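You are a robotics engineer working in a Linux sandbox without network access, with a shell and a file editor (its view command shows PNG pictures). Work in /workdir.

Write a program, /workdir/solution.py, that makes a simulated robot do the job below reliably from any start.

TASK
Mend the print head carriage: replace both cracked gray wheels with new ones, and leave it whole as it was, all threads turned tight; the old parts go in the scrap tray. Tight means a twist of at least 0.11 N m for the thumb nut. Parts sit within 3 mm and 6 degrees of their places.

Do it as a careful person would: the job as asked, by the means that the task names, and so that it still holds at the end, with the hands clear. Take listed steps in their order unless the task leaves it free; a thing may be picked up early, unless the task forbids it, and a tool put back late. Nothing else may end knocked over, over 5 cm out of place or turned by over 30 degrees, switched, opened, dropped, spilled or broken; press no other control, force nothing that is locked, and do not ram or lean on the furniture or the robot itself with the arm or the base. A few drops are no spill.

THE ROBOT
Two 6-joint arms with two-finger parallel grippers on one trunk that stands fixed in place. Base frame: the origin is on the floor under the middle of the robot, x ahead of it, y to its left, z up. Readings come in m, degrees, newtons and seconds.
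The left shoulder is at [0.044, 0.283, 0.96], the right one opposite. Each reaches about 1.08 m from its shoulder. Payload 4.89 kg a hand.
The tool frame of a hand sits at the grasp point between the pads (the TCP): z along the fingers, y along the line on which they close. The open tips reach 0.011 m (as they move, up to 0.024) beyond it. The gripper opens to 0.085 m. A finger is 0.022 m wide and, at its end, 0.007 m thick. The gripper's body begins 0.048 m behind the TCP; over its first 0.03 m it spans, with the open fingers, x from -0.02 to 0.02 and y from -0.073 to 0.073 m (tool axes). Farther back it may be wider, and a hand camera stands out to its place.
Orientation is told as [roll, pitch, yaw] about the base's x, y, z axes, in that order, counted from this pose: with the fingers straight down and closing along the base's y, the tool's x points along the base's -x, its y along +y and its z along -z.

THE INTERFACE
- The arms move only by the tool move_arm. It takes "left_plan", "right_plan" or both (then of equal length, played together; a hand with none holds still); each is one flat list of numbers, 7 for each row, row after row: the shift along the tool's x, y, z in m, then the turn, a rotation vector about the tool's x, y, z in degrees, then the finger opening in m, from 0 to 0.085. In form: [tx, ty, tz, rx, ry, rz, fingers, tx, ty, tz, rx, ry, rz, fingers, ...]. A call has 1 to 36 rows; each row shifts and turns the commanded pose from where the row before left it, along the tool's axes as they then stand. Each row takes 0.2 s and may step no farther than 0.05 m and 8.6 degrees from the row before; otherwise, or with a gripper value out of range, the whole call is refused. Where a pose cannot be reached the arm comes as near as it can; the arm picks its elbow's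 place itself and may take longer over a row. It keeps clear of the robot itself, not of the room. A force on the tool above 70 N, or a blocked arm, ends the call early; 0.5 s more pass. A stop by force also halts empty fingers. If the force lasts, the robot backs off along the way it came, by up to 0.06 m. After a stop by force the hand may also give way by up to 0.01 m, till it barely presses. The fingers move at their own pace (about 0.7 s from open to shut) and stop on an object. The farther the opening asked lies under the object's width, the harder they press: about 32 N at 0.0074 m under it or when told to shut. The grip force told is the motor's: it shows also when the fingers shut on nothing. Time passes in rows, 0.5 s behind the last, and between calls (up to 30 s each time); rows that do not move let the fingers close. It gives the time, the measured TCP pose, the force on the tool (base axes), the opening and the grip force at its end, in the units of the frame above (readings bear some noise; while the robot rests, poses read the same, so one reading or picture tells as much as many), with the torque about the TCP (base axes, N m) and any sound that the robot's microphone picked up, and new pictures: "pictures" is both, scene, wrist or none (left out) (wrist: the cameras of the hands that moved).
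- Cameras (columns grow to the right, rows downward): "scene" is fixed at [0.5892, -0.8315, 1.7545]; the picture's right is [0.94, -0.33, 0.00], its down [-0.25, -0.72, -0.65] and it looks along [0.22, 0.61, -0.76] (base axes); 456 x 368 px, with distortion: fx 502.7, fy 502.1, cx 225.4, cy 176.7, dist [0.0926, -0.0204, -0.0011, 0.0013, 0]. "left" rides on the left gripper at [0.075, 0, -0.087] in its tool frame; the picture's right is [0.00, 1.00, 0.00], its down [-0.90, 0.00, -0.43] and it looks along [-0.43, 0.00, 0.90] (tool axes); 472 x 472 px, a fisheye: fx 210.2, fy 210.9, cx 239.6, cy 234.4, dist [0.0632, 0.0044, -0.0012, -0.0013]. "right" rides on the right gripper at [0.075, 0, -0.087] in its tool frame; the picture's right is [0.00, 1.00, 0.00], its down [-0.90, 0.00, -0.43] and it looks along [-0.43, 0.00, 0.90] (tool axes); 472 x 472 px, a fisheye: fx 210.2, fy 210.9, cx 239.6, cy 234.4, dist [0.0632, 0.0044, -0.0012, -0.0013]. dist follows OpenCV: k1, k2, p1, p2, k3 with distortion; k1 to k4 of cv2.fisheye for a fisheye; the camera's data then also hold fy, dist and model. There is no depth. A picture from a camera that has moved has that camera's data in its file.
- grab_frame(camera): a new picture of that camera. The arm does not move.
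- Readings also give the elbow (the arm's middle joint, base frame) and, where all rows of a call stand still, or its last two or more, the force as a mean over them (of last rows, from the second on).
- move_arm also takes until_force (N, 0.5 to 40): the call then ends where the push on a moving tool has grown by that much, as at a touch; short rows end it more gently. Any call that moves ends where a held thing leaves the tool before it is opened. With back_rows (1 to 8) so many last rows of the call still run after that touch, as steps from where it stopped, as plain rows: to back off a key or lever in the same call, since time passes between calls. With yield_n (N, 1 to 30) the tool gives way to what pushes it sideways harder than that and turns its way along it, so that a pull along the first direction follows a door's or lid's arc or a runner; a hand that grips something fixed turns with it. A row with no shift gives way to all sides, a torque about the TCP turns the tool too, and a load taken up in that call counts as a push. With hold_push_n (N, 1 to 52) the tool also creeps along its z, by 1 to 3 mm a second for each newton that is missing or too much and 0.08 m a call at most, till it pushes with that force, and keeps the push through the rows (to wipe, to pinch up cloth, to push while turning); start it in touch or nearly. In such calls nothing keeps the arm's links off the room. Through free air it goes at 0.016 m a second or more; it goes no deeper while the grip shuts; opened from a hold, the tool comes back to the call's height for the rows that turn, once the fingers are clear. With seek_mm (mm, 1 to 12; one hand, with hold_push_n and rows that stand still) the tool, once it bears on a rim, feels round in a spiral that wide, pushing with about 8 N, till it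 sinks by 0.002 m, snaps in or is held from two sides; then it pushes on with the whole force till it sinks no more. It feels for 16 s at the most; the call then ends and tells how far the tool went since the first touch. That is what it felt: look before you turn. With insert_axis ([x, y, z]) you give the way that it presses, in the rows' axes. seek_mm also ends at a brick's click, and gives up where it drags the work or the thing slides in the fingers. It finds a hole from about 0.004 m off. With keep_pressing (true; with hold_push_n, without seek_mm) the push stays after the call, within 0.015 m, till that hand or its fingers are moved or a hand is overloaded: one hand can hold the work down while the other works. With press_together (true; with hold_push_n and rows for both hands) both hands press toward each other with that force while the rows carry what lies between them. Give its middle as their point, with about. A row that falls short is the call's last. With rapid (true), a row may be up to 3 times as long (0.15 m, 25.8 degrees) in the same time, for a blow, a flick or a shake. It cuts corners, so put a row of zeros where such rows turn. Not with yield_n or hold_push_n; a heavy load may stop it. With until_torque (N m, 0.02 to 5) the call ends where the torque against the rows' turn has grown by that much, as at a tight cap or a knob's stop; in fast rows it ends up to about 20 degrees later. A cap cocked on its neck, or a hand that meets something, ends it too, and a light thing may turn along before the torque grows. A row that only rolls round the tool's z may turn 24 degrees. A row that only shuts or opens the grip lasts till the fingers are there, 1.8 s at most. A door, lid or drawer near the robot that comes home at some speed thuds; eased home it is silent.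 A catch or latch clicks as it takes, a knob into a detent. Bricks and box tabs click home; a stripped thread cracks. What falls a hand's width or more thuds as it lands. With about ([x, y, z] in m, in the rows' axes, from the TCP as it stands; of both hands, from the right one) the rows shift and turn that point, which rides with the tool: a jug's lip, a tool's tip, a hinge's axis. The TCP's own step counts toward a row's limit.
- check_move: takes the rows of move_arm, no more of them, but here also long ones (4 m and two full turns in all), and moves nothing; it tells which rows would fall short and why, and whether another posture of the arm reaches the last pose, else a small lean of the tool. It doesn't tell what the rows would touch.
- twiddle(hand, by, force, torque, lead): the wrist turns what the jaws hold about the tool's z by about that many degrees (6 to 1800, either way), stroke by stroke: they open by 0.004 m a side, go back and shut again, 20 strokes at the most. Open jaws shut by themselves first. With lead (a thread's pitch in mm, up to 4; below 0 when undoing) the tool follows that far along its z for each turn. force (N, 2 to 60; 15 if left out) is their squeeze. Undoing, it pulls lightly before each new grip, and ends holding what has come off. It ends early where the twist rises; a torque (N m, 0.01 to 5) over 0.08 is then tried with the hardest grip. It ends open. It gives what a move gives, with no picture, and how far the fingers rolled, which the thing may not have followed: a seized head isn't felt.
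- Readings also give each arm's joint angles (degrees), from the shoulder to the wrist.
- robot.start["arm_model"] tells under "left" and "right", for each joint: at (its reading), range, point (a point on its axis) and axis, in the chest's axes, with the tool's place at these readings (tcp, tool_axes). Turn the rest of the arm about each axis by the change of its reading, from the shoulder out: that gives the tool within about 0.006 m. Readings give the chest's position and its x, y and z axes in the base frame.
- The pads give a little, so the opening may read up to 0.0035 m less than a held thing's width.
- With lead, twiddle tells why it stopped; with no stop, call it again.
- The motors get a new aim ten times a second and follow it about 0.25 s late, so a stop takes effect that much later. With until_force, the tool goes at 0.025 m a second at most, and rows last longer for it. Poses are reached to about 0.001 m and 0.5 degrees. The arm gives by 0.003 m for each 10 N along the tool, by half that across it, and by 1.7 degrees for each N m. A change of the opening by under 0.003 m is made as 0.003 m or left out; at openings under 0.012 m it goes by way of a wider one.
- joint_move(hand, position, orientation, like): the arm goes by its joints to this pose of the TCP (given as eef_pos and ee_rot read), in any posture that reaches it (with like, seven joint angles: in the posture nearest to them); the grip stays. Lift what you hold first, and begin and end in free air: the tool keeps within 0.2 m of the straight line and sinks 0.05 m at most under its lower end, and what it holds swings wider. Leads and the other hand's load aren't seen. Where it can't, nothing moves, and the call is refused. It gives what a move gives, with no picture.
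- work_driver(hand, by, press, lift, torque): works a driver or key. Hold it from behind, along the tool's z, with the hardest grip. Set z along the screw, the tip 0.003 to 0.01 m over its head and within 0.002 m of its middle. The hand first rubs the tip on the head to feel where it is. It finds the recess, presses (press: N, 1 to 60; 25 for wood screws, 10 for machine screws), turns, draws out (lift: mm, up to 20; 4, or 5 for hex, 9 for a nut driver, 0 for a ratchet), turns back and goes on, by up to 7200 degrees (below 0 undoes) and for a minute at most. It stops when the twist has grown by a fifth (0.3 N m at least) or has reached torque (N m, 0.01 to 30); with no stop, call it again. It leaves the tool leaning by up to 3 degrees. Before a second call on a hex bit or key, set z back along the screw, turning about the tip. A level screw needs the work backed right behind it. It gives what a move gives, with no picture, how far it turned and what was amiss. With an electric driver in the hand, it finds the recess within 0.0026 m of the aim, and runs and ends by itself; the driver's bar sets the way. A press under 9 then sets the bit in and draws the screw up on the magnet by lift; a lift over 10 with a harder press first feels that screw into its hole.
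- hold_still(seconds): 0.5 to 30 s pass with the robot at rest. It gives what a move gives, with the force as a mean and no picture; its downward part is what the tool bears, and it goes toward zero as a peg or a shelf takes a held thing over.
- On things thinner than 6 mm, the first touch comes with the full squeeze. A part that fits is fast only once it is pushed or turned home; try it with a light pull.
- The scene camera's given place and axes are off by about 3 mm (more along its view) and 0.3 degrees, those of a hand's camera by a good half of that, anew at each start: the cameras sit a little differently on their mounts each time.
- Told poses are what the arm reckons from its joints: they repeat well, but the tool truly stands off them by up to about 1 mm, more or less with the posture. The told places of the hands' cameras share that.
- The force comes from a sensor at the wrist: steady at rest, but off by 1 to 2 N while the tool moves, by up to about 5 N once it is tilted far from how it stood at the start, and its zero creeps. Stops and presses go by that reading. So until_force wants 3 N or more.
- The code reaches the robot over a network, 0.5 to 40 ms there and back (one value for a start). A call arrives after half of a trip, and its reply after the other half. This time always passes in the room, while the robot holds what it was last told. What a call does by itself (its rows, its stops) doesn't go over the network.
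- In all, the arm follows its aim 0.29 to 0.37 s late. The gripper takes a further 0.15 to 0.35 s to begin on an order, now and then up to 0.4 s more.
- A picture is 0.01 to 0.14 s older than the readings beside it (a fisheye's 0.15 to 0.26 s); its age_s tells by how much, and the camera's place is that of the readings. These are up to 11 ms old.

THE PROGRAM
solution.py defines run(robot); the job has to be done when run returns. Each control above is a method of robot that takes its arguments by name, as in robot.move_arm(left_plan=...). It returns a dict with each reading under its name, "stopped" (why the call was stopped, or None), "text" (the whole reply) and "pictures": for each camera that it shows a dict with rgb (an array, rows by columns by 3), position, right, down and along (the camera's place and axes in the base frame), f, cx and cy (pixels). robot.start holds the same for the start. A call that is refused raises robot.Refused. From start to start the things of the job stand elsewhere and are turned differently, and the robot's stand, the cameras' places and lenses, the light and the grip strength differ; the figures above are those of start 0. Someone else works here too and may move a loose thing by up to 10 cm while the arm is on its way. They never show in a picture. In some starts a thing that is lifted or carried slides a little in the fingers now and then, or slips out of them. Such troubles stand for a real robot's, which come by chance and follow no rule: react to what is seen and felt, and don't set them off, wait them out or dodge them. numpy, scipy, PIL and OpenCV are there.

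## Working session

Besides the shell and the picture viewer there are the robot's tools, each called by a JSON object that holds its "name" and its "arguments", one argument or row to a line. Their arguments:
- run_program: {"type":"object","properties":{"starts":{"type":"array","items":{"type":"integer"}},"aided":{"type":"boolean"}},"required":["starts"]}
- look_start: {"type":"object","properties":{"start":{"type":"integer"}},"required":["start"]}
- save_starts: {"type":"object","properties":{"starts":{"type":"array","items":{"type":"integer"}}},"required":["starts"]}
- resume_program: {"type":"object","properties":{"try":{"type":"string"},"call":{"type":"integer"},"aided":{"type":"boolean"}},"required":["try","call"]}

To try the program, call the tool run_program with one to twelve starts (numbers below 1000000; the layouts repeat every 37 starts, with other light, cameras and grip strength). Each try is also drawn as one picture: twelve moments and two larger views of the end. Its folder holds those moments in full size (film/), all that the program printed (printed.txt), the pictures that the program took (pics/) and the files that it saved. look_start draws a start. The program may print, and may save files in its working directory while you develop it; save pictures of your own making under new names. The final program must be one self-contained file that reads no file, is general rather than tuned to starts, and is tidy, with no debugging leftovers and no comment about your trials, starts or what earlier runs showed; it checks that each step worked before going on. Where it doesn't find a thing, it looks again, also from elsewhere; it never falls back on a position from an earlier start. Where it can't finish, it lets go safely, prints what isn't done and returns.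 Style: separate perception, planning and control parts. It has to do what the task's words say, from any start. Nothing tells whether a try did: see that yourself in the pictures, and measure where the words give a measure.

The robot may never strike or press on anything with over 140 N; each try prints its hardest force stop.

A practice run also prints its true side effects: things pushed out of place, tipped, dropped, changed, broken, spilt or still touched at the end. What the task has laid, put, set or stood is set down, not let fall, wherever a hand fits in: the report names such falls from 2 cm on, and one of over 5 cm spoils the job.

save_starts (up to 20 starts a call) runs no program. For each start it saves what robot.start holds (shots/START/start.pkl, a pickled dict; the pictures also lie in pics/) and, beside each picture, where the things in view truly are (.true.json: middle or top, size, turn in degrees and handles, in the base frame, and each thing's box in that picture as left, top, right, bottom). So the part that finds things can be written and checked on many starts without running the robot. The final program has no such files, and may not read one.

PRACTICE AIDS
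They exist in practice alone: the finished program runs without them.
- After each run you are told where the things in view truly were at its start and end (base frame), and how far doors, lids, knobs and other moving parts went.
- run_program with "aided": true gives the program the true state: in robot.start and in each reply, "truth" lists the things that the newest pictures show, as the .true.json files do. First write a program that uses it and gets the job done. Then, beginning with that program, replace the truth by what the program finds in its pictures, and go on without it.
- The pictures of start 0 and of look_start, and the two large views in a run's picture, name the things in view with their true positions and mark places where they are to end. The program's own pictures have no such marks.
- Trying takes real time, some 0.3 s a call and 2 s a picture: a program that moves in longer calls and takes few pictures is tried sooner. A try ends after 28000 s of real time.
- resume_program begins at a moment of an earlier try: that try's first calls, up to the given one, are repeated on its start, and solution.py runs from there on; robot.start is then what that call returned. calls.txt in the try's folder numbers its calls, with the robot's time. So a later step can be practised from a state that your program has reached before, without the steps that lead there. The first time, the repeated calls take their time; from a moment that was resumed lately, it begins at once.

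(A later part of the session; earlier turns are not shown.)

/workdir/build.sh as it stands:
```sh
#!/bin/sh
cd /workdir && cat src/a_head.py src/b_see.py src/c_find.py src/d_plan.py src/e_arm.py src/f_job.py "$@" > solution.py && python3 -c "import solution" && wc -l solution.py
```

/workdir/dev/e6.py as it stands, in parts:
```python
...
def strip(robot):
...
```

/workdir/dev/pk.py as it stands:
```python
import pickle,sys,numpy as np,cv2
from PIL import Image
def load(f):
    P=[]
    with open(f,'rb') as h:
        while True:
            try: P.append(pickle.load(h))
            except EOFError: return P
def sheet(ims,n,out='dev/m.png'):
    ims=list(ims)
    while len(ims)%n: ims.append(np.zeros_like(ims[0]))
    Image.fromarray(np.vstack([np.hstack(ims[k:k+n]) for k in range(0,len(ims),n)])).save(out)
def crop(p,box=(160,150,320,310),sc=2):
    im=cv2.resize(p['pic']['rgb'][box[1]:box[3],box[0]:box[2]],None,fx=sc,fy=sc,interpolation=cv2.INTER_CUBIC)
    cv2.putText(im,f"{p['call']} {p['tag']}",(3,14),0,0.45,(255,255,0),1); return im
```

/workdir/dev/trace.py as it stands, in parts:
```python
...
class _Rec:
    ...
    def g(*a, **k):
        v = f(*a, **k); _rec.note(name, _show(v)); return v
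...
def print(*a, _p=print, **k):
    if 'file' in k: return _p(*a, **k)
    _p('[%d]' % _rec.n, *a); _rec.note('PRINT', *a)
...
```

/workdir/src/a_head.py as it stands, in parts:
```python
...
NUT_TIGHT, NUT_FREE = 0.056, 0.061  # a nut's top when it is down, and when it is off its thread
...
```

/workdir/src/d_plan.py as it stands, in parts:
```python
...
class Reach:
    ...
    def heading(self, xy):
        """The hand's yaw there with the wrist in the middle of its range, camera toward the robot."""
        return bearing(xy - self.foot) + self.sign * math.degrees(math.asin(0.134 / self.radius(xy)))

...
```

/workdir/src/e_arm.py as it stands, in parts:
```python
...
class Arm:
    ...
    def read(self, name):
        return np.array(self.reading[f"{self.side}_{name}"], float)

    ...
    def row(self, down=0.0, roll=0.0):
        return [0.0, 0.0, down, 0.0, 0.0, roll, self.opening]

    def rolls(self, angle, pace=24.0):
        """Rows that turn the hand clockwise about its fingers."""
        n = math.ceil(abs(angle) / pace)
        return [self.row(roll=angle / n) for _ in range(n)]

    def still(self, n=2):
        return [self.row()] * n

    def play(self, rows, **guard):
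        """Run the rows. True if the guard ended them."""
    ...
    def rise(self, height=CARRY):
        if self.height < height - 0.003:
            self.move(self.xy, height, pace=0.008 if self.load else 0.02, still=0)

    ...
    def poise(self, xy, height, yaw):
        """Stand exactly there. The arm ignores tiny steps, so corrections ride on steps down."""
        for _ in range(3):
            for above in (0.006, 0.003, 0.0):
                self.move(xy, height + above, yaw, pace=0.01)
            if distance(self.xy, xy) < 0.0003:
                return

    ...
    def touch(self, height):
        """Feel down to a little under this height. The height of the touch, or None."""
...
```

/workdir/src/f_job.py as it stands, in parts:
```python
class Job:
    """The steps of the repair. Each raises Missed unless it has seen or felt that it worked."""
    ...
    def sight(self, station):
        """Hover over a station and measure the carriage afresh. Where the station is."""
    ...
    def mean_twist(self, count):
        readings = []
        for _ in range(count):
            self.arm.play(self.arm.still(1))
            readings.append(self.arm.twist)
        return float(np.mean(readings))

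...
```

```bash
cd /workdir; cat > dev/tv.py <<'E'
import sys,re,glob
# usage: tv.py run_dir from to [regex to keep] [regex to drop]
d=glob.glob('runs/'+sys.argv[1])[0]; a,b=int(sys.argv[2]),int(sys.argv[3])
keep=sys.argv[4] if len(sys.argv)>4 and sys.argv[4] else '.'; drop=sys.argv[5] if len(sys.argv)>5 else r'poise|mean_twist|find_parts \[\]'
n=0
for l in open(d+'/trace.txt'):
    m=re.match(r'(\d+) t\d+ r\d+ (\w) (\S*) xy (\S+) (\S+) z(\S+) rot (\S+) (\S+) (\S+) j7 (\S+) F (\S+) (\S+) (\S+) T (\S+) (\S+) (\S+) w(\S+) g(\S+) (.*)',l)
    if m: n=int(m[1])
    if not a<=n<=b or not re.search(keep,l) or (drop and re.search(drop,l)): continue
    if m:
        w='.'.join(m[3].replace('.move','').split('.')[-2:])
        print(n,w,'%.1f,%.1f'%(float(m[4])*1e3,float(m[5])*1e3),'z'+m[6],'y%.0f'%float(m[9]),'F%.0f,%.0f,%s'%(float(m[11]),float(m[12]),m[13]),'T'+m[16],'w'+m[17],m[19].strip()[:70])
    else: print(l.strip()[:130])
E
python dev/tv.py 014_start0 120 160; echo; python dev/tv.py 014_start0 245 272
```

```text
121 sight.travel 843.7,-36.5 z76.3 y54 F-0,0,0.4 T0.00 w10.5 
# fit_base [(0.8153,-0.0555,250.2) 0.7849] moved [-0.5  0.2] 0.0
126 spin.touch 843.3,-35.9 z56.8 y-151 F0,-0,1.4 T0.02 w10.5 stopped in row 7 (right hand): TOUCH
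127 unscrew.spin 843.3,-35.9 z59.7 y-151 F-0,0,-0.6 T0.02 w10.5 
128 unscrew.spin 843.8,-36.2 z57.5 y-174 F-1,-1,3.7 T-0.01 w10.5 
129 unscrew.spin 843.7,-36.3 z60.1 y-151 F-0,-0,-0.2 T-0.01 w10.5 
130 unscrew.spin 843.7,-36.0 z58.2 y-174 F-1,-0,5.3 T0.01 w10.5 
131 unscrew.spin 843.7,-36.6 z60.6 y-151 F0,0,0.0 T-0.02 w10.5 
132 unscrew.spin 843.9,-36.1 z58.6 y-175 F-0,-0,4.1 T0.00 w10.5 
133 unscrew.spin 843.9,-36.2 z61.3 y-151 F0,-0,-0.2 T0.01 w10.5 
134 unscrew.spin 844.0,-36.1 z59.3 y-175 F-1,-0,3.8 T0.01 w10.5 
135 unscrew.spin 843.9,-36.3 z61.5 y-151 F0,0,0.0 T0.02 w10.5 
136 unscrew.spin 843.9,-36.0 z60.0 y-174 F-0,-0,4.5 T-0.02 w10.5 
137 unscrew.spin 843.8,-36.4 z63.0 y-151 F0,-0,0.4 T0.00 w10.5 
138 unscrew.spin 844.2,-36.0 z60.7 y-174 F0,-1,5.8 T0.00 w10.5 
139 unscrew.spin 843.8,-36.2 z63.0 y-151 F0,-0,-0.2 T0.03 w10.5 
140 unscrew.spin 844.2,-36.0 z61.3 y-174 F-1,-0,4.1 T-0.02 w10.5 
141 unscrew.spin 844.1,-36.0 z69.1 y-175 F0,-0,-0.6 T0.02 w10.5 
142 travel.rise 843.8,-36.3 z75.7 y-175 F0,-0,-0.5 T-0.02 w33.2 
143 sight.travel 843.7,-36.0 z76.1 y54 F0,-0,0.5 T-0.01 w33.2 
# fit_base [(0.8168,-0.0555,250.7) 0.7811] moved [ 1.4 -0. ] 0.4
148 take_off.descend 844.5,-35.8 z51.3 y55 F0,0,0.6 T0.03 w33.2 
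149 take_off.weight 844.5,-35.8 z51.3 y55 F0,0,0.8 T0.03 w33.2 
150 grip.jaws 844.2,-35.9 z51.1 y55 F-0,0,0.5 T0.01 w25.2 
151 take.take_off 844.8,-36.1 z57.7 y55 F-0,0,-2.6 T-0.01 w25.2 
152 take_off.weight 844.9,-36.1 z58.1 y55 F-0,0,-2.6 T0.00 w25.2 
153 take.take_off 844.7,-35.5 z51.9 y55 F0,-0,-1.5 T0.02 w25.2 
154 let_go.jaws 844.8,-35.5 z52.0 y55 F0,-0,-0.4 T0.02 w33.2 
# PRINT Trying again: the thumb nut takes the carriage with it
155 let_go.jaws 844.8,-35.5 z52.0 y55 F0,-0,0.1 T0.02 w41.2 
156 clear_hand.rise 844.4,-35.6 z75.4 y55 F0,0,0.0 T0.00 w41.2 
157 sight.travel 845.4,-35.8 z76.8 y55 F1,0,-0.2 T0.01 w10.5 
# fit_base [(0.8171,-0.0550,251.1) 0.7917] moved [0.4 0.5] 0.4

245 unscrew.spin 797.5,-48.4 z59.9 y-174 F-1,-0,6.0 T0.01 w10.5 
246 unscrew.spin 797.0,-48.7 z62.2 y-150 F0,-1,0.1 T0.02 w10.5 
247 unscrew.spin 797.7,-48.9 z60.8 y-174 F1,-1,6.0 T-0.01 w10.1 
248 unscrew.spin 796.7,-49.1 z62.9 y-150 F-1,0,0.2 T0.03 w10.5 
249 unscrew.spin 797.7,-48.7 z61.1 y-174 F-0,0,4.2 T0.01 w10.5 
250 unscrew.spin 796.7,-48.8 z69.3 y-174 F-0,1,-0.4 T0.02 w10.5 
251 travel.rise 797.1,-48.8 z75.8 y-174 F1,1,-0.2 T0.00 w33.2 
252 sight.travel 797.0,-49.1 z75.7 y162 F0,-0,0.2 T0.01 w33.2 
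# fit_base [(0.8165,-0.0547,253.9) 0.8774] moved [-0.2  0.3] 1.7
257 take_off.descend 796.9,-49.5 z51.3 y-16 F-0,0,0.0 T0.01 w33.2 
258 take_off.weight 797.0,-49.4 z51.6 y-16 F-0,0,0.1 T0.02 w33.2 
259 grip.jaws 797.0,-49.4 z51.6 y-16 F-0,0,0.0 T0.02 w26.0 
260 take.take_off 796.5,-48.9 z56.8 y-16 F-0,-0,-1.4 T0.01 w26.0 
261 take_off.weight 796.5,-49.0 z57.1 y-16 F-0,-0,-1.7 T0.01 w26.0 
262 take.take_off 796.9,-48.9 z76.1 y-16 F0,-0,-2.1 T0.01 w26.0 
263 take_off.weight 796.9,-48.8 z76.1 y-16 F0,-0,-2.1 T0.02 w26.0 
# spot [735.  50.]
264 set_down.travel 734.0,49.8 z76.4 y26 F0,0,-1.8 T0.02 w26.0 
265 set_down.descend 733.8,49.8 z63.1 y26 F0,0,-1.0 T0.01 w26.0 stopped in row 5 (right hand): TOUCH
266 set_down.descend 733.8,49.8 z62.8 y26 F-0,1,-2.3 T0.00 w26.0 stopped in row 2 (right hand): TOUCH
# PRINT Trying again: something is in the way of the hand
# spot [ 750. -205.]
267 travel.rise 733.7,49.8 z76.3 y26 F0,-0,-2.2 T0.02 w26.0 
268 set_down.travel 750.3,-205.2 z75.3 y7 F0,0,-2.6 T0.01 w26.0 
269 set_down.descend 750.6,-205.3 z71.5 y7 F0,1,-2.3 T0.02 w26.0 stopped in row 3 (right hand): TOUCH
270 set_down.descend 750.9,-205.3 z68.3 y7 F0,-0,-1.9 T0.01 w26.0 stopped in row 3 (right hand): TOUCH
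# PRINT Trying again: something is in the way of the hand
# spot [710.   5.]
271 travel.rise 750.6,-205.6 z76.1 y7 F0,0,-2.3 T0.00 w26.0 
272 set_down.travel 710.2,5.8 z76.3 y23 F0,1,-1.9 T0.03 w26.0 
```

```bash
cd /workdir; cat > dev/sp.py <<'E'
import sys,re,glob
pat=re.compile(r'(\d+) t(\d+) r(\d+) (\w) (\S*) xy (\S+) (\S+) z(\S+) rot (\S+) (\S+) (\S+) j7 (\S+) F (\S+) (\S+) (\S+) T (\S+) (\S+) (\S+) w(\S+) g(\S+) (.*)')
def rows(d):
    for l in open(d+'/trace.txt'):
        m=pat.match(l)
        if m: yield dict(n=int(m[1]),t=int(m[2]),r=int(m[3]),s=m[4],w=m[5],x=float(m[6]),y=float(m[7]),z=float(m[8]),yaw=float(m[11]),j7=float(m[12]),fx=float(m[13]),fy=float(m[14]),fz=float(m[15]),T=float(m[18]),wd=float(m[19]),g=float(m[20]),stop=m[21])
        else: yield dict(note=l.strip())
if __name__=='__main__':
  for d in sorted(glob.glob('runs/'+sys.argv[1])):
    R=list(rows(d)); print(d,'real',[r for r in R if 'n' in r][-1]['r']); line=''; last=None
    for r in R:
        if 'note' in r:
            if 'fit_base' in r['note'] and line and '|' not in line: line+=' |turn'+r['note'].split()[-1]
            continue
        if r['w'].endswith('spin.touch.move'):
            if line: print(line)
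            line=' %d %s %.1f:'%(r['n'],'up' if 'unscrew' in r['w'] else 'dn',r['z'])
        elif r['w'].endswith('spin') and last and abs(r['j7']-last['j7'])>200 and r['fz']>1.5: line+=' %.1f'%r['z']
        elif r['w'].endswith('take_off.weight') and line: line+=' W%.1f'%r['fz']
        elif ('set_down' in r['w'] or 'tighten' in r['w']) and line: print(line); line=''
        last=r
    if line: print(line)
E
python dev/sp.py '014*'
```

```text
runs/014_start0 real 1749
 53 up 56.6: 57.3 58.2 58.7 59.6 60.0 61.0 61.3 |turn0.9 W0.0 W-0.4 W0.1
 126 up 56.8: 57.5 58.2 58.6 59.3 60.0 60.7 61.3 |turn0.4 W0.8 W-2.6
 168 up 61.4:
 169 up 61.4: 61.4 61.3 |turn0.1 W0.9 W0.6 W-0.9
 235 up 56.6: 57.3 57.8 58.5 59.3 59.9 60.8 61.1 |turn1.7 W0.1 W-1.7 W-2.1
runs/014_start10 real 4148
 46 up 56.4: 56.9 57.7 58.1 59.2 59.7 60.3 60.9 60.8 |turn2.0 W1.3 W0.0 W0.2
 143 up 56.7: 57.2 57.7 58.6 59.2 59.7 60.2 60.6 60.9 |turn1.4 W0.3 W-0.2 W-0.1
 243 up 56.3: 57.1 57.8 58.4 59.1 60.1 60.6 61.2 |turn2.2 W0.5 W0.2 W0.7
 604 dn 60.8:
 605 dn 60.8: 60.5 59.7 59.1 58.4 57.5 56.7 56.4 56.1 |turn-5.7
 659 dn 61.0:
 660 dn 61.0: 60.2 59.7 59.1 58.5 57.7 57.1 56.3 56.3 |turn-3.5
 719 dn 61.0:
 720 dn 61.0: 60.6 59.7 59.2 58.7 58.2 57.4 56.8 56.4 56.5
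runs/014_start11 real 2109
 50 up 56.1: 56.7 57.5 57.9 58.2 58.8 59.6 60.6 61.0 |turn3.6 W0.7 W-0.3 W-0.5
 120 up 56.2: 56.9 57.5 58.4 58.9 59.6 60.6 60.8 |turn0.9 W0.3 W-0.5 W-0.6
 218 up 56.3: 57.1 57.8 58.2 59.1 59.8 60.5 60.8 |turn-0.0 W0.2 W-0.5 W-0.7
runs/014_start18 real 3450
 49 up 56.7: 57.3 57.8 58.7 59.1 59.8 60.5 61.2 |turn2.6 W0.7 W0.5 W0.2
 113 up 56.5: 57.0 57.9 58.6 59.3 59.8 60.5 61.2 |turn11.4 W0.9 W0.4 W0.1
 186 up 56.6: 57.4 57.8 58.4 59.2 59.9 60.7 61.2 |turn3.1 W0.9 W0.8 W0.2
 552 dn 61.2:
 553 dn 61.3: 60.6 60.0 59.4 58.8 58.0 57.3 56.8 56.2 |turn-4.4
 602 dn 61.4:
 603 dn 61.4: 60.7 59.9 59.3 58.7 58.0 61.2 57.4 56.9 56.4 56.3 |turn-7.7
 651 dn 61.3:
 652 dn 61.3: 60.3 59.9 59.4 58.9 61.6 58.4 58.1 57.4 61.0 56.8 56.4 59.4 56.3
runs/014_start20 real 5641
 55 up 57.7: 58.2 59.0 59.5 60.2 60.9 61.7 |turn3.7 W0.6 W-1.6
 101 up 61.8:
 102 up 61.8: 62.3 62.4 |turn3.3 W1.5 W0.5 W0.4
 176 up 57.9: 58.4 59.1 60.0 60.5 61.0 |turn1.8 W0.5 W-1.8
 214 up 61.1:
 215 up 61.1: 62.0 62.2 |turn1.7 W0.8 W0.3 W0.4
 284 up 57.7: 58.2 59.0 59.8 60.4 60.8 61.7 |turn3.3 W1.1 W-2.1
 324 up 61.9:
 325 up 61.9: 62.3 62.1 |turn2.8 W1.4 W0.8 W0.9
 639 dn 62.6:
 640 dn 62.6: 61.8 61.0 60.5 60.0 59.3 58.9 58.3 57.6 57.5 57.7 57.7 |turn-10.9
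 681 dn 57.7: 57.5 57.5 57.6 57.6 |turn-14.4
 735 up 57.7: 58.6 59.2 59.6 60.4 61.1 62.0 |turn4.1 W0.7 W-1.1
 775 dn 62.0:
 776 dn 62.0: 61.4 60.7 60.2 59.5 58.7 58.1 57.6 57.6 57.4 57.4 |turn-14.7
 832 dn 62.5:
 833 dn 62.5: 61.7 61.1 60.4 59.9 59.0 58.3 57.8 57.6 57.8 57.5 |turn-10.6
 865 dn 57.6: 57.6 57.8 57.4 57.6 |turn-14.7
 904 up 58.0:
 905 up 58.0: 58.5 59.2 59.8 60.4 61.3 61.9 |turn1.5 W0.6 W-1.7
 942 dn 62.0:
 943 dn 62.0: 61.2 60.6 59.9 59.2 58.5 57.9 57.6 57.6 57.6 |turn-8.0
 970 dn 57.8: 57.4 59.5 57.8 54.9 |turn18.6
 1024 dn 62.2:
 1025 dn 62.2: 61.6 61.1 60.5 60.0 59.3 58.8 58.3 57.7 57.6 57.5 57.4
runs/014_start23 real 2816
 52 up 54.9: 55.3 55.8 56.8 57.6 58.2 58.8 59.4 59.4 59.3 59.3 |turn0.3
 106 up 62.8:
 107 up 55.4: 55.5 55.5 55.4 55.4 |turn1.2
runs/014_start27 real 1986
 71 up 55.0: 55.5 56.3 56.8 57.4 58.2 58.8 59.4 59.7 59.5 59.8 59.8 |turn0.6
 133 up 59.7:
 134 up 59.7: 59.6 59.6 59.6 59.8 |turn0.6
 179 up 60.0:
 180 up 60.0: 59.6 59.6 59.5 59.5 |turn0.9
 225 up 59.8:
 226 up 59.8: 59.6 59.6 59.6 59.5 |turn0.9
 271 up 59.6:
 272 up 59.6: 59.6 59.8 59.6 59.5 |turn1.7
 314 up 59.8:
 315 up 59.8: 59.6 59.6 59.7 59.7
runs/014_start4 real 1210
 99 up 56.3: 56.9 57.5 58.4 59.0 59.8 60.4 60.9 60.8 |turn0.8 W0.3 W-0.8 W-0.5
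 227 up 56.2: 56.9 57.7 58.2 58.8 59.6 60.4 60.8 60.6 |turn0.8 W0.7 W-0.6 W-0.4
```

```bash
cd /workdir; python dev/tv.py 014_start10 738 925 'wrench|slide|fit_base|PRINT' 'poise|mean_twist|descend|travel|wrench.jaws|grip_nut xy|grip_nut.jaws'
```

```text
# fit_base [(0.8009,0.0788,-70.7) 0.7262] moved [-1.  -3.8] -4.6
758 grip.jaws 829.2,58.8 z48.9 y-25 F-0,1,0.6 T0.01 w26.0 
761 grip.jaws 829.2,58.8 z48.9 y-35 F1,1,0.3 T0.02 w25.5 
764 grip.jaws 829.2,58.8 z48.9 y-44 F0,0,0.6 T0.04 w25.5 
765 g.wrench 829.3,58.7 z48.7 y-44 F-3,2,15.1 T0.04 w25.5 
766 g.wrench 830.9,58.7 z49.0 y-59 F0,0,13.8 T0.27 w25.5 
767 g.wrench 831.0,59.0 z49.0 y-61 F0,0,13.8 T0.22 w25.5 
768 g.wrench 829.0,58.5 z48.9 y-62 F0,1,0.3 T0.03 w25.5 
# wrench 0.2300
# fit_base [(0.8030,0.0816,-78.6) 0.7143] moved [2.1 2.8] -7.9
788 grip.jaws 817.3,112.9 z48.8 y-65 F0,1,1.0 T0.02 w25.3 
789 g.wrench 817.4,112.8 z48.7 y-65 F-3,2,13.7 T0.01 w25.3 
790 g.wrench 818.6,112.4 z48.7 y-80 F0,0,12.7 T0.24 w25.3 
791 g.wrench 818.4,112.6 z48.7 y-81 F-0,-0,12.0 T0.26 w25.3 
792 g.wrench 817.8,112.2 z48.9 y-82 F0,1,0.1 T0.05 w25.3 
# wrench 0.2400
# fit_base [(0.7966,0.0837,-89.2) 0.6783] moved [-6.3  2.1] -10.5
809 grip.jaws 776.5,83.4 z49.2 y31 F0,-1,0.4 T0.03 w26.0 
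812 grip.jaws 776.5,83.5 z49.2 y21 F1,0,0.2 T0.01 w25.3 
813 g.wrench 776.6,83.4 z49.2 y21 F-3,2,15.5 T0.01 w25.3 
814 g.wrench 777.8,82.7 z48.8 y6 F0,-0,13.8 T0.27 w25.3 
815 g.wrench 777.9,82.7 z48.8 y4 F-1,0,12.2 T0.26 w25.3 
816 g.wrench 776.6,83.2 z48.9 y4 F0,-1,-0.2 T-0.01 w25.3 
# wrench 0.2550
# fit_base [(0.7957,0.0815,-97.1) 0.7088] moved [-1.  -2.2] -8.0
# fit_base [(0.7958,0.0814,-97.3) 0.6743] moved [ 0.1 -0.1] -0.2
835 grip.jaws 775.3,83.9 z48.9 y2 F-0,1,0.6 T0.03 w25.3 
836 put_back.slide 802.2,64.1 z49.1 y31 F0,1,0.1 T-0.01 w25.3 
837 slide.jaws 802.0,64.0 z49.1 y31 F0,0,0.0 T-0.01 w32.4 
# fit_base [(0.8210,0.0725,-69.4) 0.7099] moved [0.1 1.5] -0.4
# fit_base [(0.8209,0.0726,-69.3) 0.7099] moved [-0.1  0.1] 0.1
857 grip.jaws 802.3,65.5 z49.5 y51 F-0,0,0.6 T0.01 w26.0 
860 grip.jaws 802.3,65.6 z48.7 y41 F0,0,0.7 T0.04 w25.5 
863 grip.jaws 802.2,65.6 z48.7 y30 F-0,1,0.5 T0.01 w25.3 
864 g.wrench 802.3,65.6 z48.6 y30 F-4,2,13.2 T0.02 w25.3 
865 g.wrench 803.3,64.8 z48.7 y16 F-0,-1,12.6 T0.23 w25.3 
866 g.wrench 803.2,65.0 z48.7 y14 F0,-1,12.6 T0.26 w25.3 
867 g.wrench 802.7,65.9 z48.7 y14 F1,-1,0.3 T-0.01 w25.3 
# wrench 0.2275
# fit_base [(0.8219,0.0681,-86.9) 0.7346] moved [ 1.  -4.6] -17.6
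# PRINT Trying again: the carriage is not in its place
# fit_base [(0.8218,0.0679,-87.0) 0.7176] moved [-0.1 -0.2] -0.1
# fit_base [(0.8217,0.0680,-86.9) 0.7241] moved [-0.1  0.2] 0.1
890 grip.jaws 801.4,67.4 z48.7 y13 F-0,0,0.5 T0.01 w25.3 
891 put_back.slide 801.9,64.1 z48.8 y31 F0,0,0.3 T-0.03 w25.3 
892 slide.jaws 801.9,64.1 z48.8 y31 F0,0,0.2 T0.00 w32.4 
# fit_base [(0.8206,0.0727,-69.7) 0.7214] moved [-0.3  1.7] -0.7
# fit_base [(0.8205,0.0728,-69.8) 0.7126] moved [-0.   0.1] -0.1
906 grip.jaws 801.6,65.0 z49.7 y50 F0,-0,0.8 T0.02 w26.0 
909 grip.jaws 801.6,64.9 z49.8 y40 F-0,-0,0.5 T0.00 w25.5 
912 grip.jaws 801.6,64.9 z49.9 y30 F1,0,0.3 T0.03 w25.3 
913 g.wrench 801.7,65.0 z49.8 y30 F-4,2,16.9 T0.04 w25.3 
914 g.wrench 803.4,64.9 z49.6 y16 F0,-0,15.9 T0.32 w25.3 
915 g.wrench 802.7,65.5 z49.7 y16 F2,-1,2.9 T0.01 w25.3 
# wrench 0.1588
# fit_base [(0.8211,0.0686,-84.5) 0.7061] moved [ 0.6 -4.2] -14.7
# PRINT Trying again: the carriage is not in its place
# fit_base [(0.8213,0.0686,-84.7) 0.7126] moved [0.2 0. ] -0.2
# fit_base [(0.8212,0.0686,-84.8) 0.7165] moved [-0.1 -0. ] -0.1
```

```bash
cd /workdir; grep -il "crack\|thud\|click" runs/014*/trace.txt; cat > dev/wr.py <<'E'
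import sys,glob; sys.path.insert(0,'dev')
from sp import rows
for d in sorted(glob.glob('runs/'+sys.argv[1])):
    print(d); line=''; last=None; key=sys.argv[2]; cnt=0
    for r in rows(d):
        if 'note' in r:
            if 'fit_base' in r['note'] and line:
                cnt+=1
                if cnt<=int(sys.argv[3]): print(line+' |turn'+r['note'].split()[-1])
                line=''
            continue
        if key in r['w'] and r['w'].endswith('wrench'):
            if not line: line=' %d w%.1f g%.0f z%.1f y%.0f'%(r['n'],last['wd'],last['g'],last['z'],last['yaw']); y0=last['yaw']
            line+=' [%.0f F%.0f T%.2f z%.1f]'%(r['yaw']-y0,r['fz'],r['T'],r['z'])
        last=r
E
python dev/wr.py '014*' unscrew 7
```

```text
runs/014_start0/trace.txt
runs/014_start23/trace.txt
runs/014_start27/trace.txt
runs/014_start4/trace.txt
runs/014_start0
 37 w25.2 g29 z49.0 y-107 [0 F15 T0.03 z48.9] [60 F14 T-0.01 z48.7] [60 F1 T-0.01 z48.8] |turn0.8
 110 w25.2 g31 z48.4 y42 [0 F14 T0.02 z48.2] [60 F14 T0.00 z48.0] [60 F2 T0.02 z48.1] |turn0.0
 219 w25.6 g32 z48.3 y-39 [0 F16 T0.04 z48.2] [50 F12 T0.00 z47.3] [50 F2 T0.01 z47.5] |turn1.0
runs/014_start10
 36 w25.3 g29 z49.0 y-83 [0 F14 T0.00 z48.9] [60 F15 T-0.02 z49.0] [60 F1 T0.00 z49.2] |turn0.5
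 105 w25.3 g31 z48.5 y-113 [0 F16 T0.05 z48.4] [60 F15 T-0.01 z48.4] [60 F0 T0.04 z48.5] |turn2.2
 127 w25.3 g28 z48.3 y-110 [0 F13 T0.02 z48.2] [59 F15 T-0.01 z48.3] [59 F1 T0.02 z48.4] |turn1.0
 205 w25.5 g32 z48.3 y9 [0 F12 T0.03 z48.2] [50 F13 T-0.03 z47.9] [50 F1 T-0.01 z48.1] |turn0.4
 227 w25.3 g29 z48.6 y-2 [0 F15 T0.03 z48.5] [60 F14 T0.01 z48.7] [60 F2 T-0.02 z48.6] |turn-0.2
runs/014_start11
 37 w25.2 g39 z48.8 y4 [0 F17 T0.02 z48.7] [60 F17 T-0.03 z49.0] [60 F1 T0.00 z49.1] |turn0.4
 106 w25.2 g42 z48.4 y-24 [0 F16 T0.01 z48.3] [60 F16 T-0.03 z48.4] [60 F1 T-0.03 z48.5] |turn0.0
 186 w25.6 g40 z48.1 y63 [0 F14 T0.01 z48.0] [50 F13 T-0.03 z47.7] [50 F0 T0.01 z47.8] |turn-1.0
 202 w25.2 g40 z48.9 y52 [0 F18 T-0.01 z48.8] [60 F18 T-0.03 z48.8] [60 F1 T0.00 z48.9] |turn-0.1
runs/014_start18
 36 w25.2 g24 z49.0 y-107 [0 F15 T0.00 z48.9] [60 F14 T-0.02 z48.4] [60 F3 T0.01 z48.5] |turn1.8
 100 w25.2 g26 z48.6 y46 [-0 F14 T-0.02 z48.5] [59 F15 T-0.02 z48.2] [59 F3 T-0.01 z48.3] |turn1.4
 176 w25.6 g27 z48.6 y-6 [0 F16 T0.04 z48.5] [50 F13 T-0.01 z47.8] [50 F1 T0.01 z47.7] |turn-0.9
runs/014_start20
 39 w25.2 g36 z48.3 y48 [0 F15 T0.02 z48.2] [60 F15 T-0.01 z48.4] [60 F1 T-0.01 z48.5] |turn1.2
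 143 w25.2 g40 z48.6 y27 [0 F15 T0.02 z48.5] [60 F16 T-0.02 z48.6] [60 F1 T0.00 z48.7] |turn2.6
 159 w25.2 g37 z48.5 y29 [0 F16 T0.00 z48.4] [60 F15 T-0.02 z48.5] [60 F1 T-0.01 z48.6] |turn0.0
 268 w25.6 g40 z48.5 y-56 [0 F16 T0.01 z48.5] [50 F15 T-0.02 z48.4] [50 F1 T-0.01 z48.6] |turn-0.5
 719 w25.6 g37 z50.5 y19 [0 F19 T-0.02 z50.4] [60 F19 T-0.03 z50.4] [60 F3 T-0.03 z50.5] |turn1.0
 894 w25.2 g39 z50.1 y-27 [0 F17 T0.00 z49.9] [40 F18 T-0.03 z50.1] [40 F1 T-0.05 z50.3] |turn1.9
runs/014_start23
 36 w25.2 g26 z48.4 y-87 [0 F14 T0.01 z48.4] [60 F14 T-0.04 z48.5] [60 F1 T-0.03 z48.7] |turn-0.5
 96 w25.2 g27 z51.9 y-77 [0 F14 T-0.01 z51.8] [50 F14 T-0.02 z51.9] [50 F1 T-0.01 z52.0] |turn-1.5
 134 w25.2 g26 z47.6 y-115 [0 F16 T0.00 z47.4] [60 F16 T-0.21 z46.6] [60 F1 T-0.02 z46.6] |turn0.0
 162 w25.2 g27 z48.2 y-59 [0 F18 T0.00 z48.1] [60 F15 T-0.24 z47.5] [60 F1 T0.00 z47.7] |turn0.0
 190 w25.2 g26 z47.9 y-4 [0 F18 T0.00 z47.8] [59 F15 T-0.25 z47.7] [60 F1 T-0.02 z47.9] |turn0.0
 210 w25.2 g26 z48.4 y-126 [0 F18 T0.00 z48.2] [59 F15 T-0.20 z47.4] [59 F3 T0.00 z47.7] |turn0.0
 258 w25.2 g26 z48.5 y-128 [0 F18 T0.01 z48.3] [60 F15 T-0.24 z47.4] [60 F3 T0.02 z47.4] |turn0.0
runs/014_start27
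 61 w25.4 g39 z49.6 y-20 [0 F15 T0.02 z49.5] [60 F14 T-0.02 z49.6] [60 F3 T-0.01 z49.7] |turn1.3
 123 w25.7 g41 z51.7 y-17 [0 F14 T0.00 z51.6] [60 F13 T0.01 z51.6] [60 F1 T0.01 z51.8] |turn-0.4
 163 w25.4 g38 z52.4 y-17 [0 F17 T0.02 z52.3] [60 F17 T0.02 z52.4] [60 F1 T0.02 z52.4] |turn-0.3
 209 w25.4 g38 z52.6 y-16 [0 F18 T0.01 z52.5] [60 F17 T0.01 z52.4] [60 F3 T0.01 z52.4] |turn-0.7
 255 w25.4 g41 z51.9 y3 [0 F18 T0.02 z51.8] [40 F17 T0.02 z51.8] [40 F3 T0.02 z52.0] |turn1.4
 298 w25.4 g40 z51.9 y-4 [0 F16 T0.01 z51.8] [50 F16 T0.02 z51.7] [50 F2 T0.01 z51.7] |turn-0.2
runs/014_start4
 67 w25.2 g31 z49.0 y-109 [0 F14 T0.01 z48.9] [60 F13 T-0.05 z48.9] [60 F0 T-0.02 z49.2] |turn-0.1
 83 w25.2 g31 z48.3 y-109 [0 F14 T-0.02 z48.2] [59 F13 T-0.03 z48.3] [59 F1 T0.02 z48.3] |turn-0.4
 155 w25.2 g31 z48.3 y38 [0 F14 T-0.01 z48.2] [60 F11 T-0.14 z47.8] [60 F1 T-0.01 z47.7] |turn0.0
 183 w25.2 g31 z49.3 y-85 [0 F14 T0.01 z49.2] [59 F10 T-0.17 z48.8] [60 F1 T-0.02 z48.5] |turn0.0
 211 w25.2 g32 z48.9 y-28 [0 F14 T0.04 z48.8] [60 F12 T-0.04 z48.0] [60 F3 T-0.04 z48.1] |turn1.2
```

```bash
cd /workdir; grep -h -i "crack\|thud\|click" runs/014*/trace.txt | cut -c1-100 | head -5; python dev/tv.py 014_start20 654 690 'unscrew.spin|screw_on.spin' | head -14
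cat > dev/x_top.py <<'E'
def _steps(self):
    yield "survey", self.survey, ()
    yield "measure", self.measure, ()
    yield "reach", self.bring_within_reach, ()
    def top(i):
        nut=self.nuts[i]; arm=self.arm
        for F in (20,35,50):
            arm.opening=0.010
            xy=self.sight(nut.station)
            arm.poise(xy,0.064,arm.reach.heading(xy)-40)
            z0=self.mean_twist(2); h=arm.touch(NUT_TIGHT)
            arm.play(arm.still(6),hold_push_n=F)
            out=['F%.0f dz%.1f w%.1f'%(arm.read('force')[2],(arm.height-h)*1e3,arm.width*1e3)]
            for k in range(5):
                arm.play(arm.rolls(-(3,3,6,12,24)[k],6)+arm.still(1),hold_push_n=F)
                out.append('%.2f/%.0f'%(arm.twist-z0,arm.read('force')[2]))
            last=arm.twist-z0
            arm.play([arm.row(-0.01),arm.row(-0.012)]); arm.rise()
            y=self.carriage.yaw; self.sight(nut.station)
            print('nut',i,'h%.1f'%(h*1e3),*out,'turn %.1f'%(self.carriage.yaw-y))
            if abs(last)<0.06: break
    for i in (1,2,0): yield "top", top, (i,)
Job.steps = _steps
E
./build.sh dev/trace.py dev/x_top.py
```

```text
   # PRINT Not done: take off a thumb nut; take off a front plate; take off a spacer; take off a spa
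   # PRINT Not done: take off a thumb nut; take off a thumb nut; take off a thumb nut; take off a fr
   # PRINT Not done: take off a thumb nut; take off a thumb nut; take off a thumb nut; take off a fr
   # PRINT Not done: take off a thumb nut; take off a front plate; take off a spacer; take off a spa
654 screw_on.spin 863.8,168.7 z58.3 y-176 F2,-1,5.4 T-0.02 w9.9 
655 screw_on.spin 863.9,169.1 z61.5 y160 F1,-0,0.6 T-0.01 w10.4 
656 screw_on.spin 863.3,168.8 z57.6 y-176 F-0,-1,5.4 T0.00 w9.9 
657 screw_on.spin 863.5,169.3 z60.8 y160 F0,-0,1.0 T-0.02 w10.4 
658 screw_on.spin 863.2,169.1 z57.5 y-176 F-1,-0,7.0 T0.01 w10.4 
659 screw_on.spin 863.6,169.2 z60.2 y160 F0,0,1.1 T-0.01 w10.4 
660 screw_on.spin 863.6,169.0 z57.7 y-177 F-1,-1,6.3 T0.01 w10.4 
661 screw_on.spin 863.2,168.7 z60.0 y160 F0,0,0.9 T-0.01 w10.4 
662 screw_on.spin 863.3,168.8 z57.7 y-176 F0,-0,6.7 T0.04 w10.4 
663 screw_on.spin 863.2,169.2 z65.4 y-176 F0,0,0.0 T0.01 w10.4 
666 sight.travel 864.2,169.2 z76.5 y-104 F1,-0,0.8 T0.00 w10.4 
668 look_at.travel 866.8,263.3 z100.4 y89 F1,-0,0.8 T-0.03 w50.4 
670 sight.travel 868.9,166.9 z75.7 y-117 F1,-0,1.0 T-0.01 w10.4 
681 spin.touch 869.3,168.3 z57.7 y160 F0,-0,1.7 T0.02 w10.4 stopped in row 5 (left hand): TOUCH
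1339 solution.py
```

{"name": "run_program", "arguments": {
  "starts": [23,4],
  "aided": true
}}

```text
start 23: the program ran to its end; ended at 202 s after 155 calls; force stops 0; side effects: none; picture: runs/015_start23/film.png
truly, at the start (base frame, m): print head carriage middle [0.855, 0.17, 0.769], turned -72.0 degrees; brass spacer middle [0.866, 0.203, 0.754], turned -72.0 degrees; roller wheel middle [0.964, 0.39, 0.745], turned 169.0 degrees; aluminum spacer middle [0.866, 0.203, 0.775], turned -72.0 degrees; roller wheel middle [0.977, 0.162, 0.745], turned 77.0 degrees; brass spacer middle [0.835, 0.164, 0.754], turned -72.0 degrees; roller wheel middle [0.835, 0.164, 0.764], turned -72.0 degrees; aluminum spacer middle [0.835, 0.164, 0.775], turned -72.0 degrees; front plate middle [0.855, 0.17, 0.79], turned -72.0 degrees; thumb nut middle [0.866, 0.203, 0.79], turned -72.0 degrees; thumb nut middle [0.882, 0.15, 0.79], turned -72.0 degrees; thumb nut middle [0.835, 0.164, 0.79], turned -72.0 degrees; cracked gray wheel middle [0.866, 0.203, 0.764], turned -72.0 degrees; scrap tray inside top [0.94, -0.14, 0.744], turned -90.0 degrees
truly, at the end (base frame, m): print head carriage middle [0.858, 0.167, 0.769], turned -69.0 degrees; brass spacer middle [0.867, 0.201, 0.754], turned -69.0 degrees; roller wheel middle [0.964, 0.39, 0.745], turned 169.0 degrees; aluminum spacer middle [0.867, 0.201, 0.775], turned -69.0 degrees; roller wheel middle [0.977, 0.162, 0.745], turned 77.0 degrees; roller wheel middle [0.839, 0.16, 0.764], turned -69.0 degrees; aluminum spacer middle [0.839, 0.16, 0.775], turned -69.0 degrees; front plate middle [0.858, 0.167, 0.79], turned -69.0 degrees; thumb nut middle [0.867, 0.201, 0.791], turned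 -17.0 degrees; thumb nut middle [0.887, 0.148, 0.791], turned -21.0 degrees; thumb nut middle [0.839, 0.16, 0.791], turned -18.0 degrees; cracked gray wheel middle [0.867, 0.201, 0.764], turned -69.0 degrees; scrap tray inside top [0.94, -0.14, 0.744], turned -90.0 degrees
[48] nut 1 h54.7 F20 dz-0.2 w10.4 -0.15/21 -0.15/20 -0.15/20 -0.17/20 -0.18/20 turn 0.6
[69] nut 1 h54.7 F35 dz-0.2 w10.8 -0.18/34 -0.16/36 -0.11/34 -0.01/35 -0.03/34 turn 0.2
[90] nut 2 h54.9 F19 dz-0.2 w10.8 -0.14/20 -0.15/21 -0.15/21 -0.15/21 -0.17/21 turn 1.2
[111] nut 2 h54.9 F36 dz-0.2 w10.8 -0.17/36 -0.17/35 -0.14/35 -0.05/34 -0.05/35 turn 0.5
[129] nut 0 h54.6 F19 dz-0.2 w10.4 -0.15/22 -0.15/20 -0.15/20 -0.17/20 -0.18/20 turn 0.9
[153] nut 0 h54.6 F36 dz-0.3 w10.8 -0.17/35 -0.17/35 -0.15/35 -0.07/34 -0.04/36 turn 0.5
[155] The carriage is mended.

start 4: the program ran to its end; ended at 229 s after 180 calls; force stops 0; side effects: none; picture: runs/015_start4/film.png
truly, at the start (base frame, m): print head carriage middle [0.899, 0.201, 0.769], turned -97.0 degrees; roller wheel middle [0.762, 0.275, 0.745], turned 50.0 degrees; roller wheel middle [0.82, 0.294, 0.745], turned -155.0 degrees; roller wheel middle [0.878, 0.204, 0.764], turned -97.0 degrees; front plate middle [0.898, 0.201, 0.79], turned -97.0 degrees; thumb nut middle [0.922, 0.227, 0.79], turned -97.0 degrees; thumb nut middle [0.915, 0.171, 0.79], turned -97.0 degrees; thumb nut middle [0.878, 0.204, 0.79], turned -97.0 degrees; cracked gray wheel middle [0.922, 0.227, 0.764], turned -97.0 degrees; scrap tray inside top [0.755, 0.168, 0.744], turned 114.0 degrees; scrap tray middle [0.755, 0.168, 0.751], turned 114.0 degrees
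truly, at the end (base frame, m): print head carriage middle [0.895, 0.203, 0.769], turned -93.0 degrees; roller wheel middle [0.762, 0.275, 0.745], turned 50.0 degrees; roller wheel middle [0.82, 0.294, 0.745], turned -155.0 degrees; roller wheel middle [0.875, 0.205, 0.764], turned -93.0 degrees; front plate middle [0.895, 0.204, 0.79], turned -93.0 degrees; thumb nut middle [0.917, 0.23, 0.791], turned -40.0 degrees; thumb nut middle [0.913, 0.174, 0.791], turned -33.0 degrees; thumb nut middle [0.875, 0.205, 0.791], turned -28.0 degrees; cracked gray wheel middle [0.917, 0.23, 0.764], turned -93.0 degrees; scrap tray inside top [0.755, 0.168, 0.744], turned 114.0 degrees
[70] nut 1 h55.9 F21 dz-0.1 w10.4 -0.13/21 -0.14/21 -0.13/21 -0.18/21 -0.15/20 turn 0.3
[94] nut 1 h56.2 F35 dz-0.3 w10.8 -0.05/33 -0.13/35 -0.11/35 -0.03/34 -0.04/34 turn 0.5
[112] nut 2 h56.1 F20 dz-0.2 w9.2 -0.11/20 -0.14/20 -0.14/19 -0.15/20 -0.10/21 turn 0.4
[133] nut 2 h56.0 F36 dz-0.3 w9.6 -0.09/34 -0.08/34 -0.03/33 -0.02/35 -0.03/35 turn 0.2
[157] nut 0 h55.9 F19 dz-0.1 w9.2 -0.12/19 -0.13/19 -0.14/18 -0.16/20 -0.13/20 turn 0.6
[178] nut 0 h56.0 F33 dz-0.3 w9.6 -0.12/35 -0.09/35 -0.05/35 -0.04/35 -0.03/34 turn 0.2
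[180] The carriage is mended.
```

```bash
cd /workdir; python dev/tv.py 014_start23 72 140 '' 'poise|mean_twist|rise' | cut -c1-110; echo; python dev/tv.py 014_start4 136 190 '' 'poise|mean_twist|rise|travel'| cut -c1-110
```

```text
72 unscrew.spin 877.8,147.2 z59.3 y159 F-0,0,3.9 T-0.01 w10.4 
73 unscrew.spin 877.4,147.8 z66.9 y158 F1,1,0.2 T-0.02 w10.4 
# PRINT Trying again: the thumb nut does not come up
74 let_go.jaws 877.4,147.8 z66.9 y158 F0,1,0.0 T-0.01 w18.5 
76 sight.travel 877.7,147.8 z76.2 y-57 F-0,0,-0.1 T-0.01 w32.4 
# fit_base [(0.8487,0.1671,-72.8) 0.7132] moved [-1.3 -1.5] 0.3
87 grip_nut.descend 876.4,146.1 z51.8 y-87 F0,0,0.4 T-0.01 w32.4 
92 grip.jaws 876.4,146.2 z51.9 y-87 F0,0,0.8 T-0.02 w25.6 
93 grip_nut.jaws 876.4,146.1 z51.9 y-87 F0,0,0.7 T-0.02 w31.6 
94 wrench.grip_nut 876.4,146.2 z51.9 y-77 F0,0,0.6 T-0.01 w31.6 
95 grip.jaws 876.4,146.1 z51.9 y-77 F0,-0,0.7 T0.00 w25.2 
96 g.wrench 876.7,146.0 z51.8 y-77 F-2,1,14.5 T-0.01 w25.2 
97 g.wrench 877.8,146.5 z51.9 y-27 F-1,2,14.3 T-0.02 w25.2 
98 g.wrench 876.7,146.1 z52.0 y-27 F0,1,1.2 T-0.01 w25.2 
99 wrench.jaws 876.1,146.3 z51.7 y-27 F0,0,0.6 T-0.01 w32.4 
# wrench 0.0125
101 sight.travel 876.6,146.1 z76.0 y-57 F0,1,-0.2 T-0.02 w25.2 
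# fit_base [(0.8471,0.1671,-74.3) 0.7423] moved [-1.6 -0.1] -1.5
106 spin.touch 874.7,146.0 z62.8 y-178 F0,0,0.0 T-0.01 w25.2 stopped in row 4 (left hand): TOUCH
107 spin.touch 874.4,145.7 z55.4 y-178 F0,0,0.9 T-0.01 w25.2 stopped in row 6 (left hand): TOUCH
108 unscrew.spin 874.6,145.7 z57.7 y-178 F-0,1,-2.6 T-0.02 w25.2 
109 unscrew.spin 873.9,145.1 z55.5 y158 F-1,1,4.1 T-0.10 w25.2 
110 unscrew.spin 874.4,145.4 z58.5 y-178 F0,0,-2.2 T0.00 w25.2 
111 unscrew.spin 874.2,145.1 z55.5 y158 F-1,0,3.1 T-0.08 w25.2 
112 unscrew.spin 874.7,145.5 z58.9 y-177 F0,0,-2.3 T-0.01 w25.2 
113 unscrew.spin 874.1,145.0 z55.4 y158 F-1,1,4.2 T-0.09 w25.2 
114 unscrew.spin 874.4,145.2 z58.8 y-177 F0,0,-2.1 T-0.01 w25.2 
115 unscrew.spin 874.3,145.2 z55.4 y158 F-1,0,3.8 T-0.09 w25.2 
116 unscrew.spin 874.3,145.1 z63.3 y158 F-0,0,-2.5 T-0.03 w25.2 
# PRINT Trying again: the thumb nut does not come up
117 let_go.jaws 873.9,145.0 z63.9 y158 F-0,0,-1.1 T-0.02 w33.1 
119 sight.travel 874.2,145.4 z76.4 y-58 F0,0,0.1 T0.00 w33.1 
# fit_base [(0.8465,0.1666,-73.0) 0.0386] moved [-0.6 -0.5] 1.2
121 look_at.travel 838.7,108.2 z99.7 y-103 F0,0,0.1 T-0.01 w50.4 
# find_carriage [(0.8595,0.1710,-100.7) 0.7101]
123 sight.travel 874.0,139.3 z75.5 y-84 F-0,0,0.4 T-0.02 w32.4 
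# fit_base [(0.8595,0.1712,-100.8) 0.6897] moved [-0.1  0.2] -0.1
128 grip_nut.descend 874.6,139.3 z47.7 y-115 F0,0,0.8 T-0.01 w32.4 
133 grip.jaws 874.6,139.3 z47.6 y-115 F0,-0,0.7 T-0.01 w25.2 
134 g.wrench 874.9,139.3 z47.4 y-115 F-4,1,16.0 T0.00 w25.2 
135 g.wrench 875.7,138.7 z46.6 y-55 F-1,-1,15.7 T-0.21 w25.2 
136 g.wrench 874.3,139.3 z46.6 y-55 F1,-0,1.3 T-0.02 w25.2 
137 wrench.jaws 874.3,139.3 z46.6 y-55 F0,-0,0.7 T-0.02 w32.4 
# wrench 0.2000
139 sight.travel 874.1,140.1 z76.1 y-85 F0,0,0.0 T0.00 w32.4 
# fit_base [(0.8595,0.1712,-100.8) 0.0000] moved [0. 0.] 0.0

137 set_down.descend 935.4,374.9 z13.2 y6 F0,-0,0.7 T0.01 w25.2 
138 set_down.touch 935.7,375.0 z2.3 y6 F-0,-0,1.0 T-0.02 w25.2 stopped in row 8 (left hand): TOUCH
139 let_go.jaws 934.7,374.5 z2.3 y6 F-0,-0,0.5 T-0.02 w33.2 
# fit_base [(0.8888,0.2031,264.2) 0.7649] moved [-1.3 -0.4] -0.7
149 grip_nut.descend 911.6,229.0 z48.4 y38 F-1,-0,0.7 T-0.01 w33.2 
154 grip.jaws 911.6,229.0 z48.3 y38 F-0,-0,0.8 T-0.01 w25.2 
155 g.wrench 911.8,229.0 z48.2 y38 F-4,0,14.3 T-0.01 w25.2 
156 g.wrench 912.9,228.9 z47.8 y98 F1,-0,11.4 T-0.14 w25.2 
157 g.wrench 911.5,229.0 z47.7 y98 F1,-1,1.0 T-0.01 w25.2 
158 wrench.jaws 911.4,228.9 z47.8 y98 F0,-0,0.1 T0.00 w32.4 
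# wrench 0.1325
# fit_base [(0.8888,0.2031,264.2) 0.0000] moved [0. 0.] 0.0
# find_carriage [(0.9191,0.1961,321.0) 0.8636]
# find_carriage [(0.9192,0.1962,321.0) 0.8490]
# fit_base [(0.9194,0.1964,320.8) 0.7807] moved [-0.   0.4] -0.2
177 grip_nut.descend 910.2,230.5 z49.0 y-85 F-0,0,0.4 T0.00 w32.4 
182 grip.jaws 910.3,230.5 z49.3 y-85 F-0,0,0.7 T0.00 w25.2 
183 g.wrench 910.4,230.5 z49.2 y-85 F-4,1,14.4 T0.01 w25.2 
184 g.wrench 911.5,230.5 z48.8 y-26 F-0,-0,10.4 T-0.17 w25.2 
185 g.wrench 910.6,230.7 z48.5 y-25 F-1,-1,1.3 T-0.02 w25.2 
186 wrench.jaws 910.6,230.6 z48.4 y-26 F-0,-0,0.4 T-0.01 w32.4 
# wrench 0.1700
# fit_base [(0.9194,0.1964,320.8) 0.0000] moved [0. 0.] 0.0
# find_carriage [(0.9421,0.2184,377.6) 0.7615]
```

```bash
cd /workdir; cat > dev/a1.py <<'E'
import sys; sys.path.insert(0,'dev')
from pk import *
P=load('runs/014_start23/pics.pks')
S=[p for p in P if 74<p['call']<165]
for p in S: print(p['call'],[(t['centre'],t['yaw'],t['tilt']) for t in p['truth'] if t['name'] in('thumb nut','print head carriage') ])
sheet([crop(p,(130,110,350,330),2) for p in S[:6]],3)
E
python dev/a1.py
```

```text
77 [([0.851, 0.168, 0.769], -73.0, 0), ([0.862, 0.2, 0.79], -73.0, 0), ([0.878, 0.147, 0.795], -155.0, 0), ([0.831, 0.161, 0.79], -73.0, 0)]
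102 [([0.849, 0.167, 0.769], -74.0, 0), ([0.861, 0.2, 0.79], -74.0, 0), ([0.876, 0.146, 0.816], -133.0, 0), ([0.829, 0.162, 0.79], -74.0, 0)]
120 [([0.861, 0.172, 0.769], -101.0, 0), ([0.886, 0.196, 0.79], -101.0, 0), ([0.876, 0.141, 0.795], 81.0, 0), ([0.841, 0.176, 0.79], -101.0, 0)]
122 [([0.861, 0.172, 0.769], -101.0, 0), ([0.886, 0.196, 0.79], -101.0, 0), ([0.876, 0.141, 0.795], 81.0, 0), ([0.841, 0.176, 0.79], -101.0, 0)]
124 [([0.861, 0.172, 0.769], -101.0, 0), ([0.886, 0.196, 0.79], -101.0, 0), ([0.876, 0.141, 0.795], 81.0, 0), ([0.841, 0.176, 0.79], -101.0, 0)]
140 [([0.839, 0.146, 0.769], -45.0, 0), ([0.833, 0.179, 0.79], -45.0, 0), ([0.873, 0.14, 0.795], 137.0, 0), ([0.825, 0.131, 0.79], -45.0, 0)]
142 [([0.839, 0.146, 0.769], -45.0, 0), ([0.833, 0.179, 0.79], -45.0, 0), ([0.873, 0.14, 0.795], 137.0, 0), ([0.825, 0.131, 0.79], -45.0, 0)]
144 [([0.839, 0.146, 0.769], -45.0, 0), ([0.833, 0.179, 0.79], -45.0, 0), ([0.873, 0.14, 0.795], 137.0, 0), ([0.825, 0.131, 0.79], -45.0, 0)]
146 [([0.839, 0.146, 0.769], -45.0, 0), ([0.833, 0.179, 0.79], -45.0, 0), ([0.873, 0.14, 0.795], 137.0, 0), ([0.825, 0.131, 0.79], -45.0, 0)]
```

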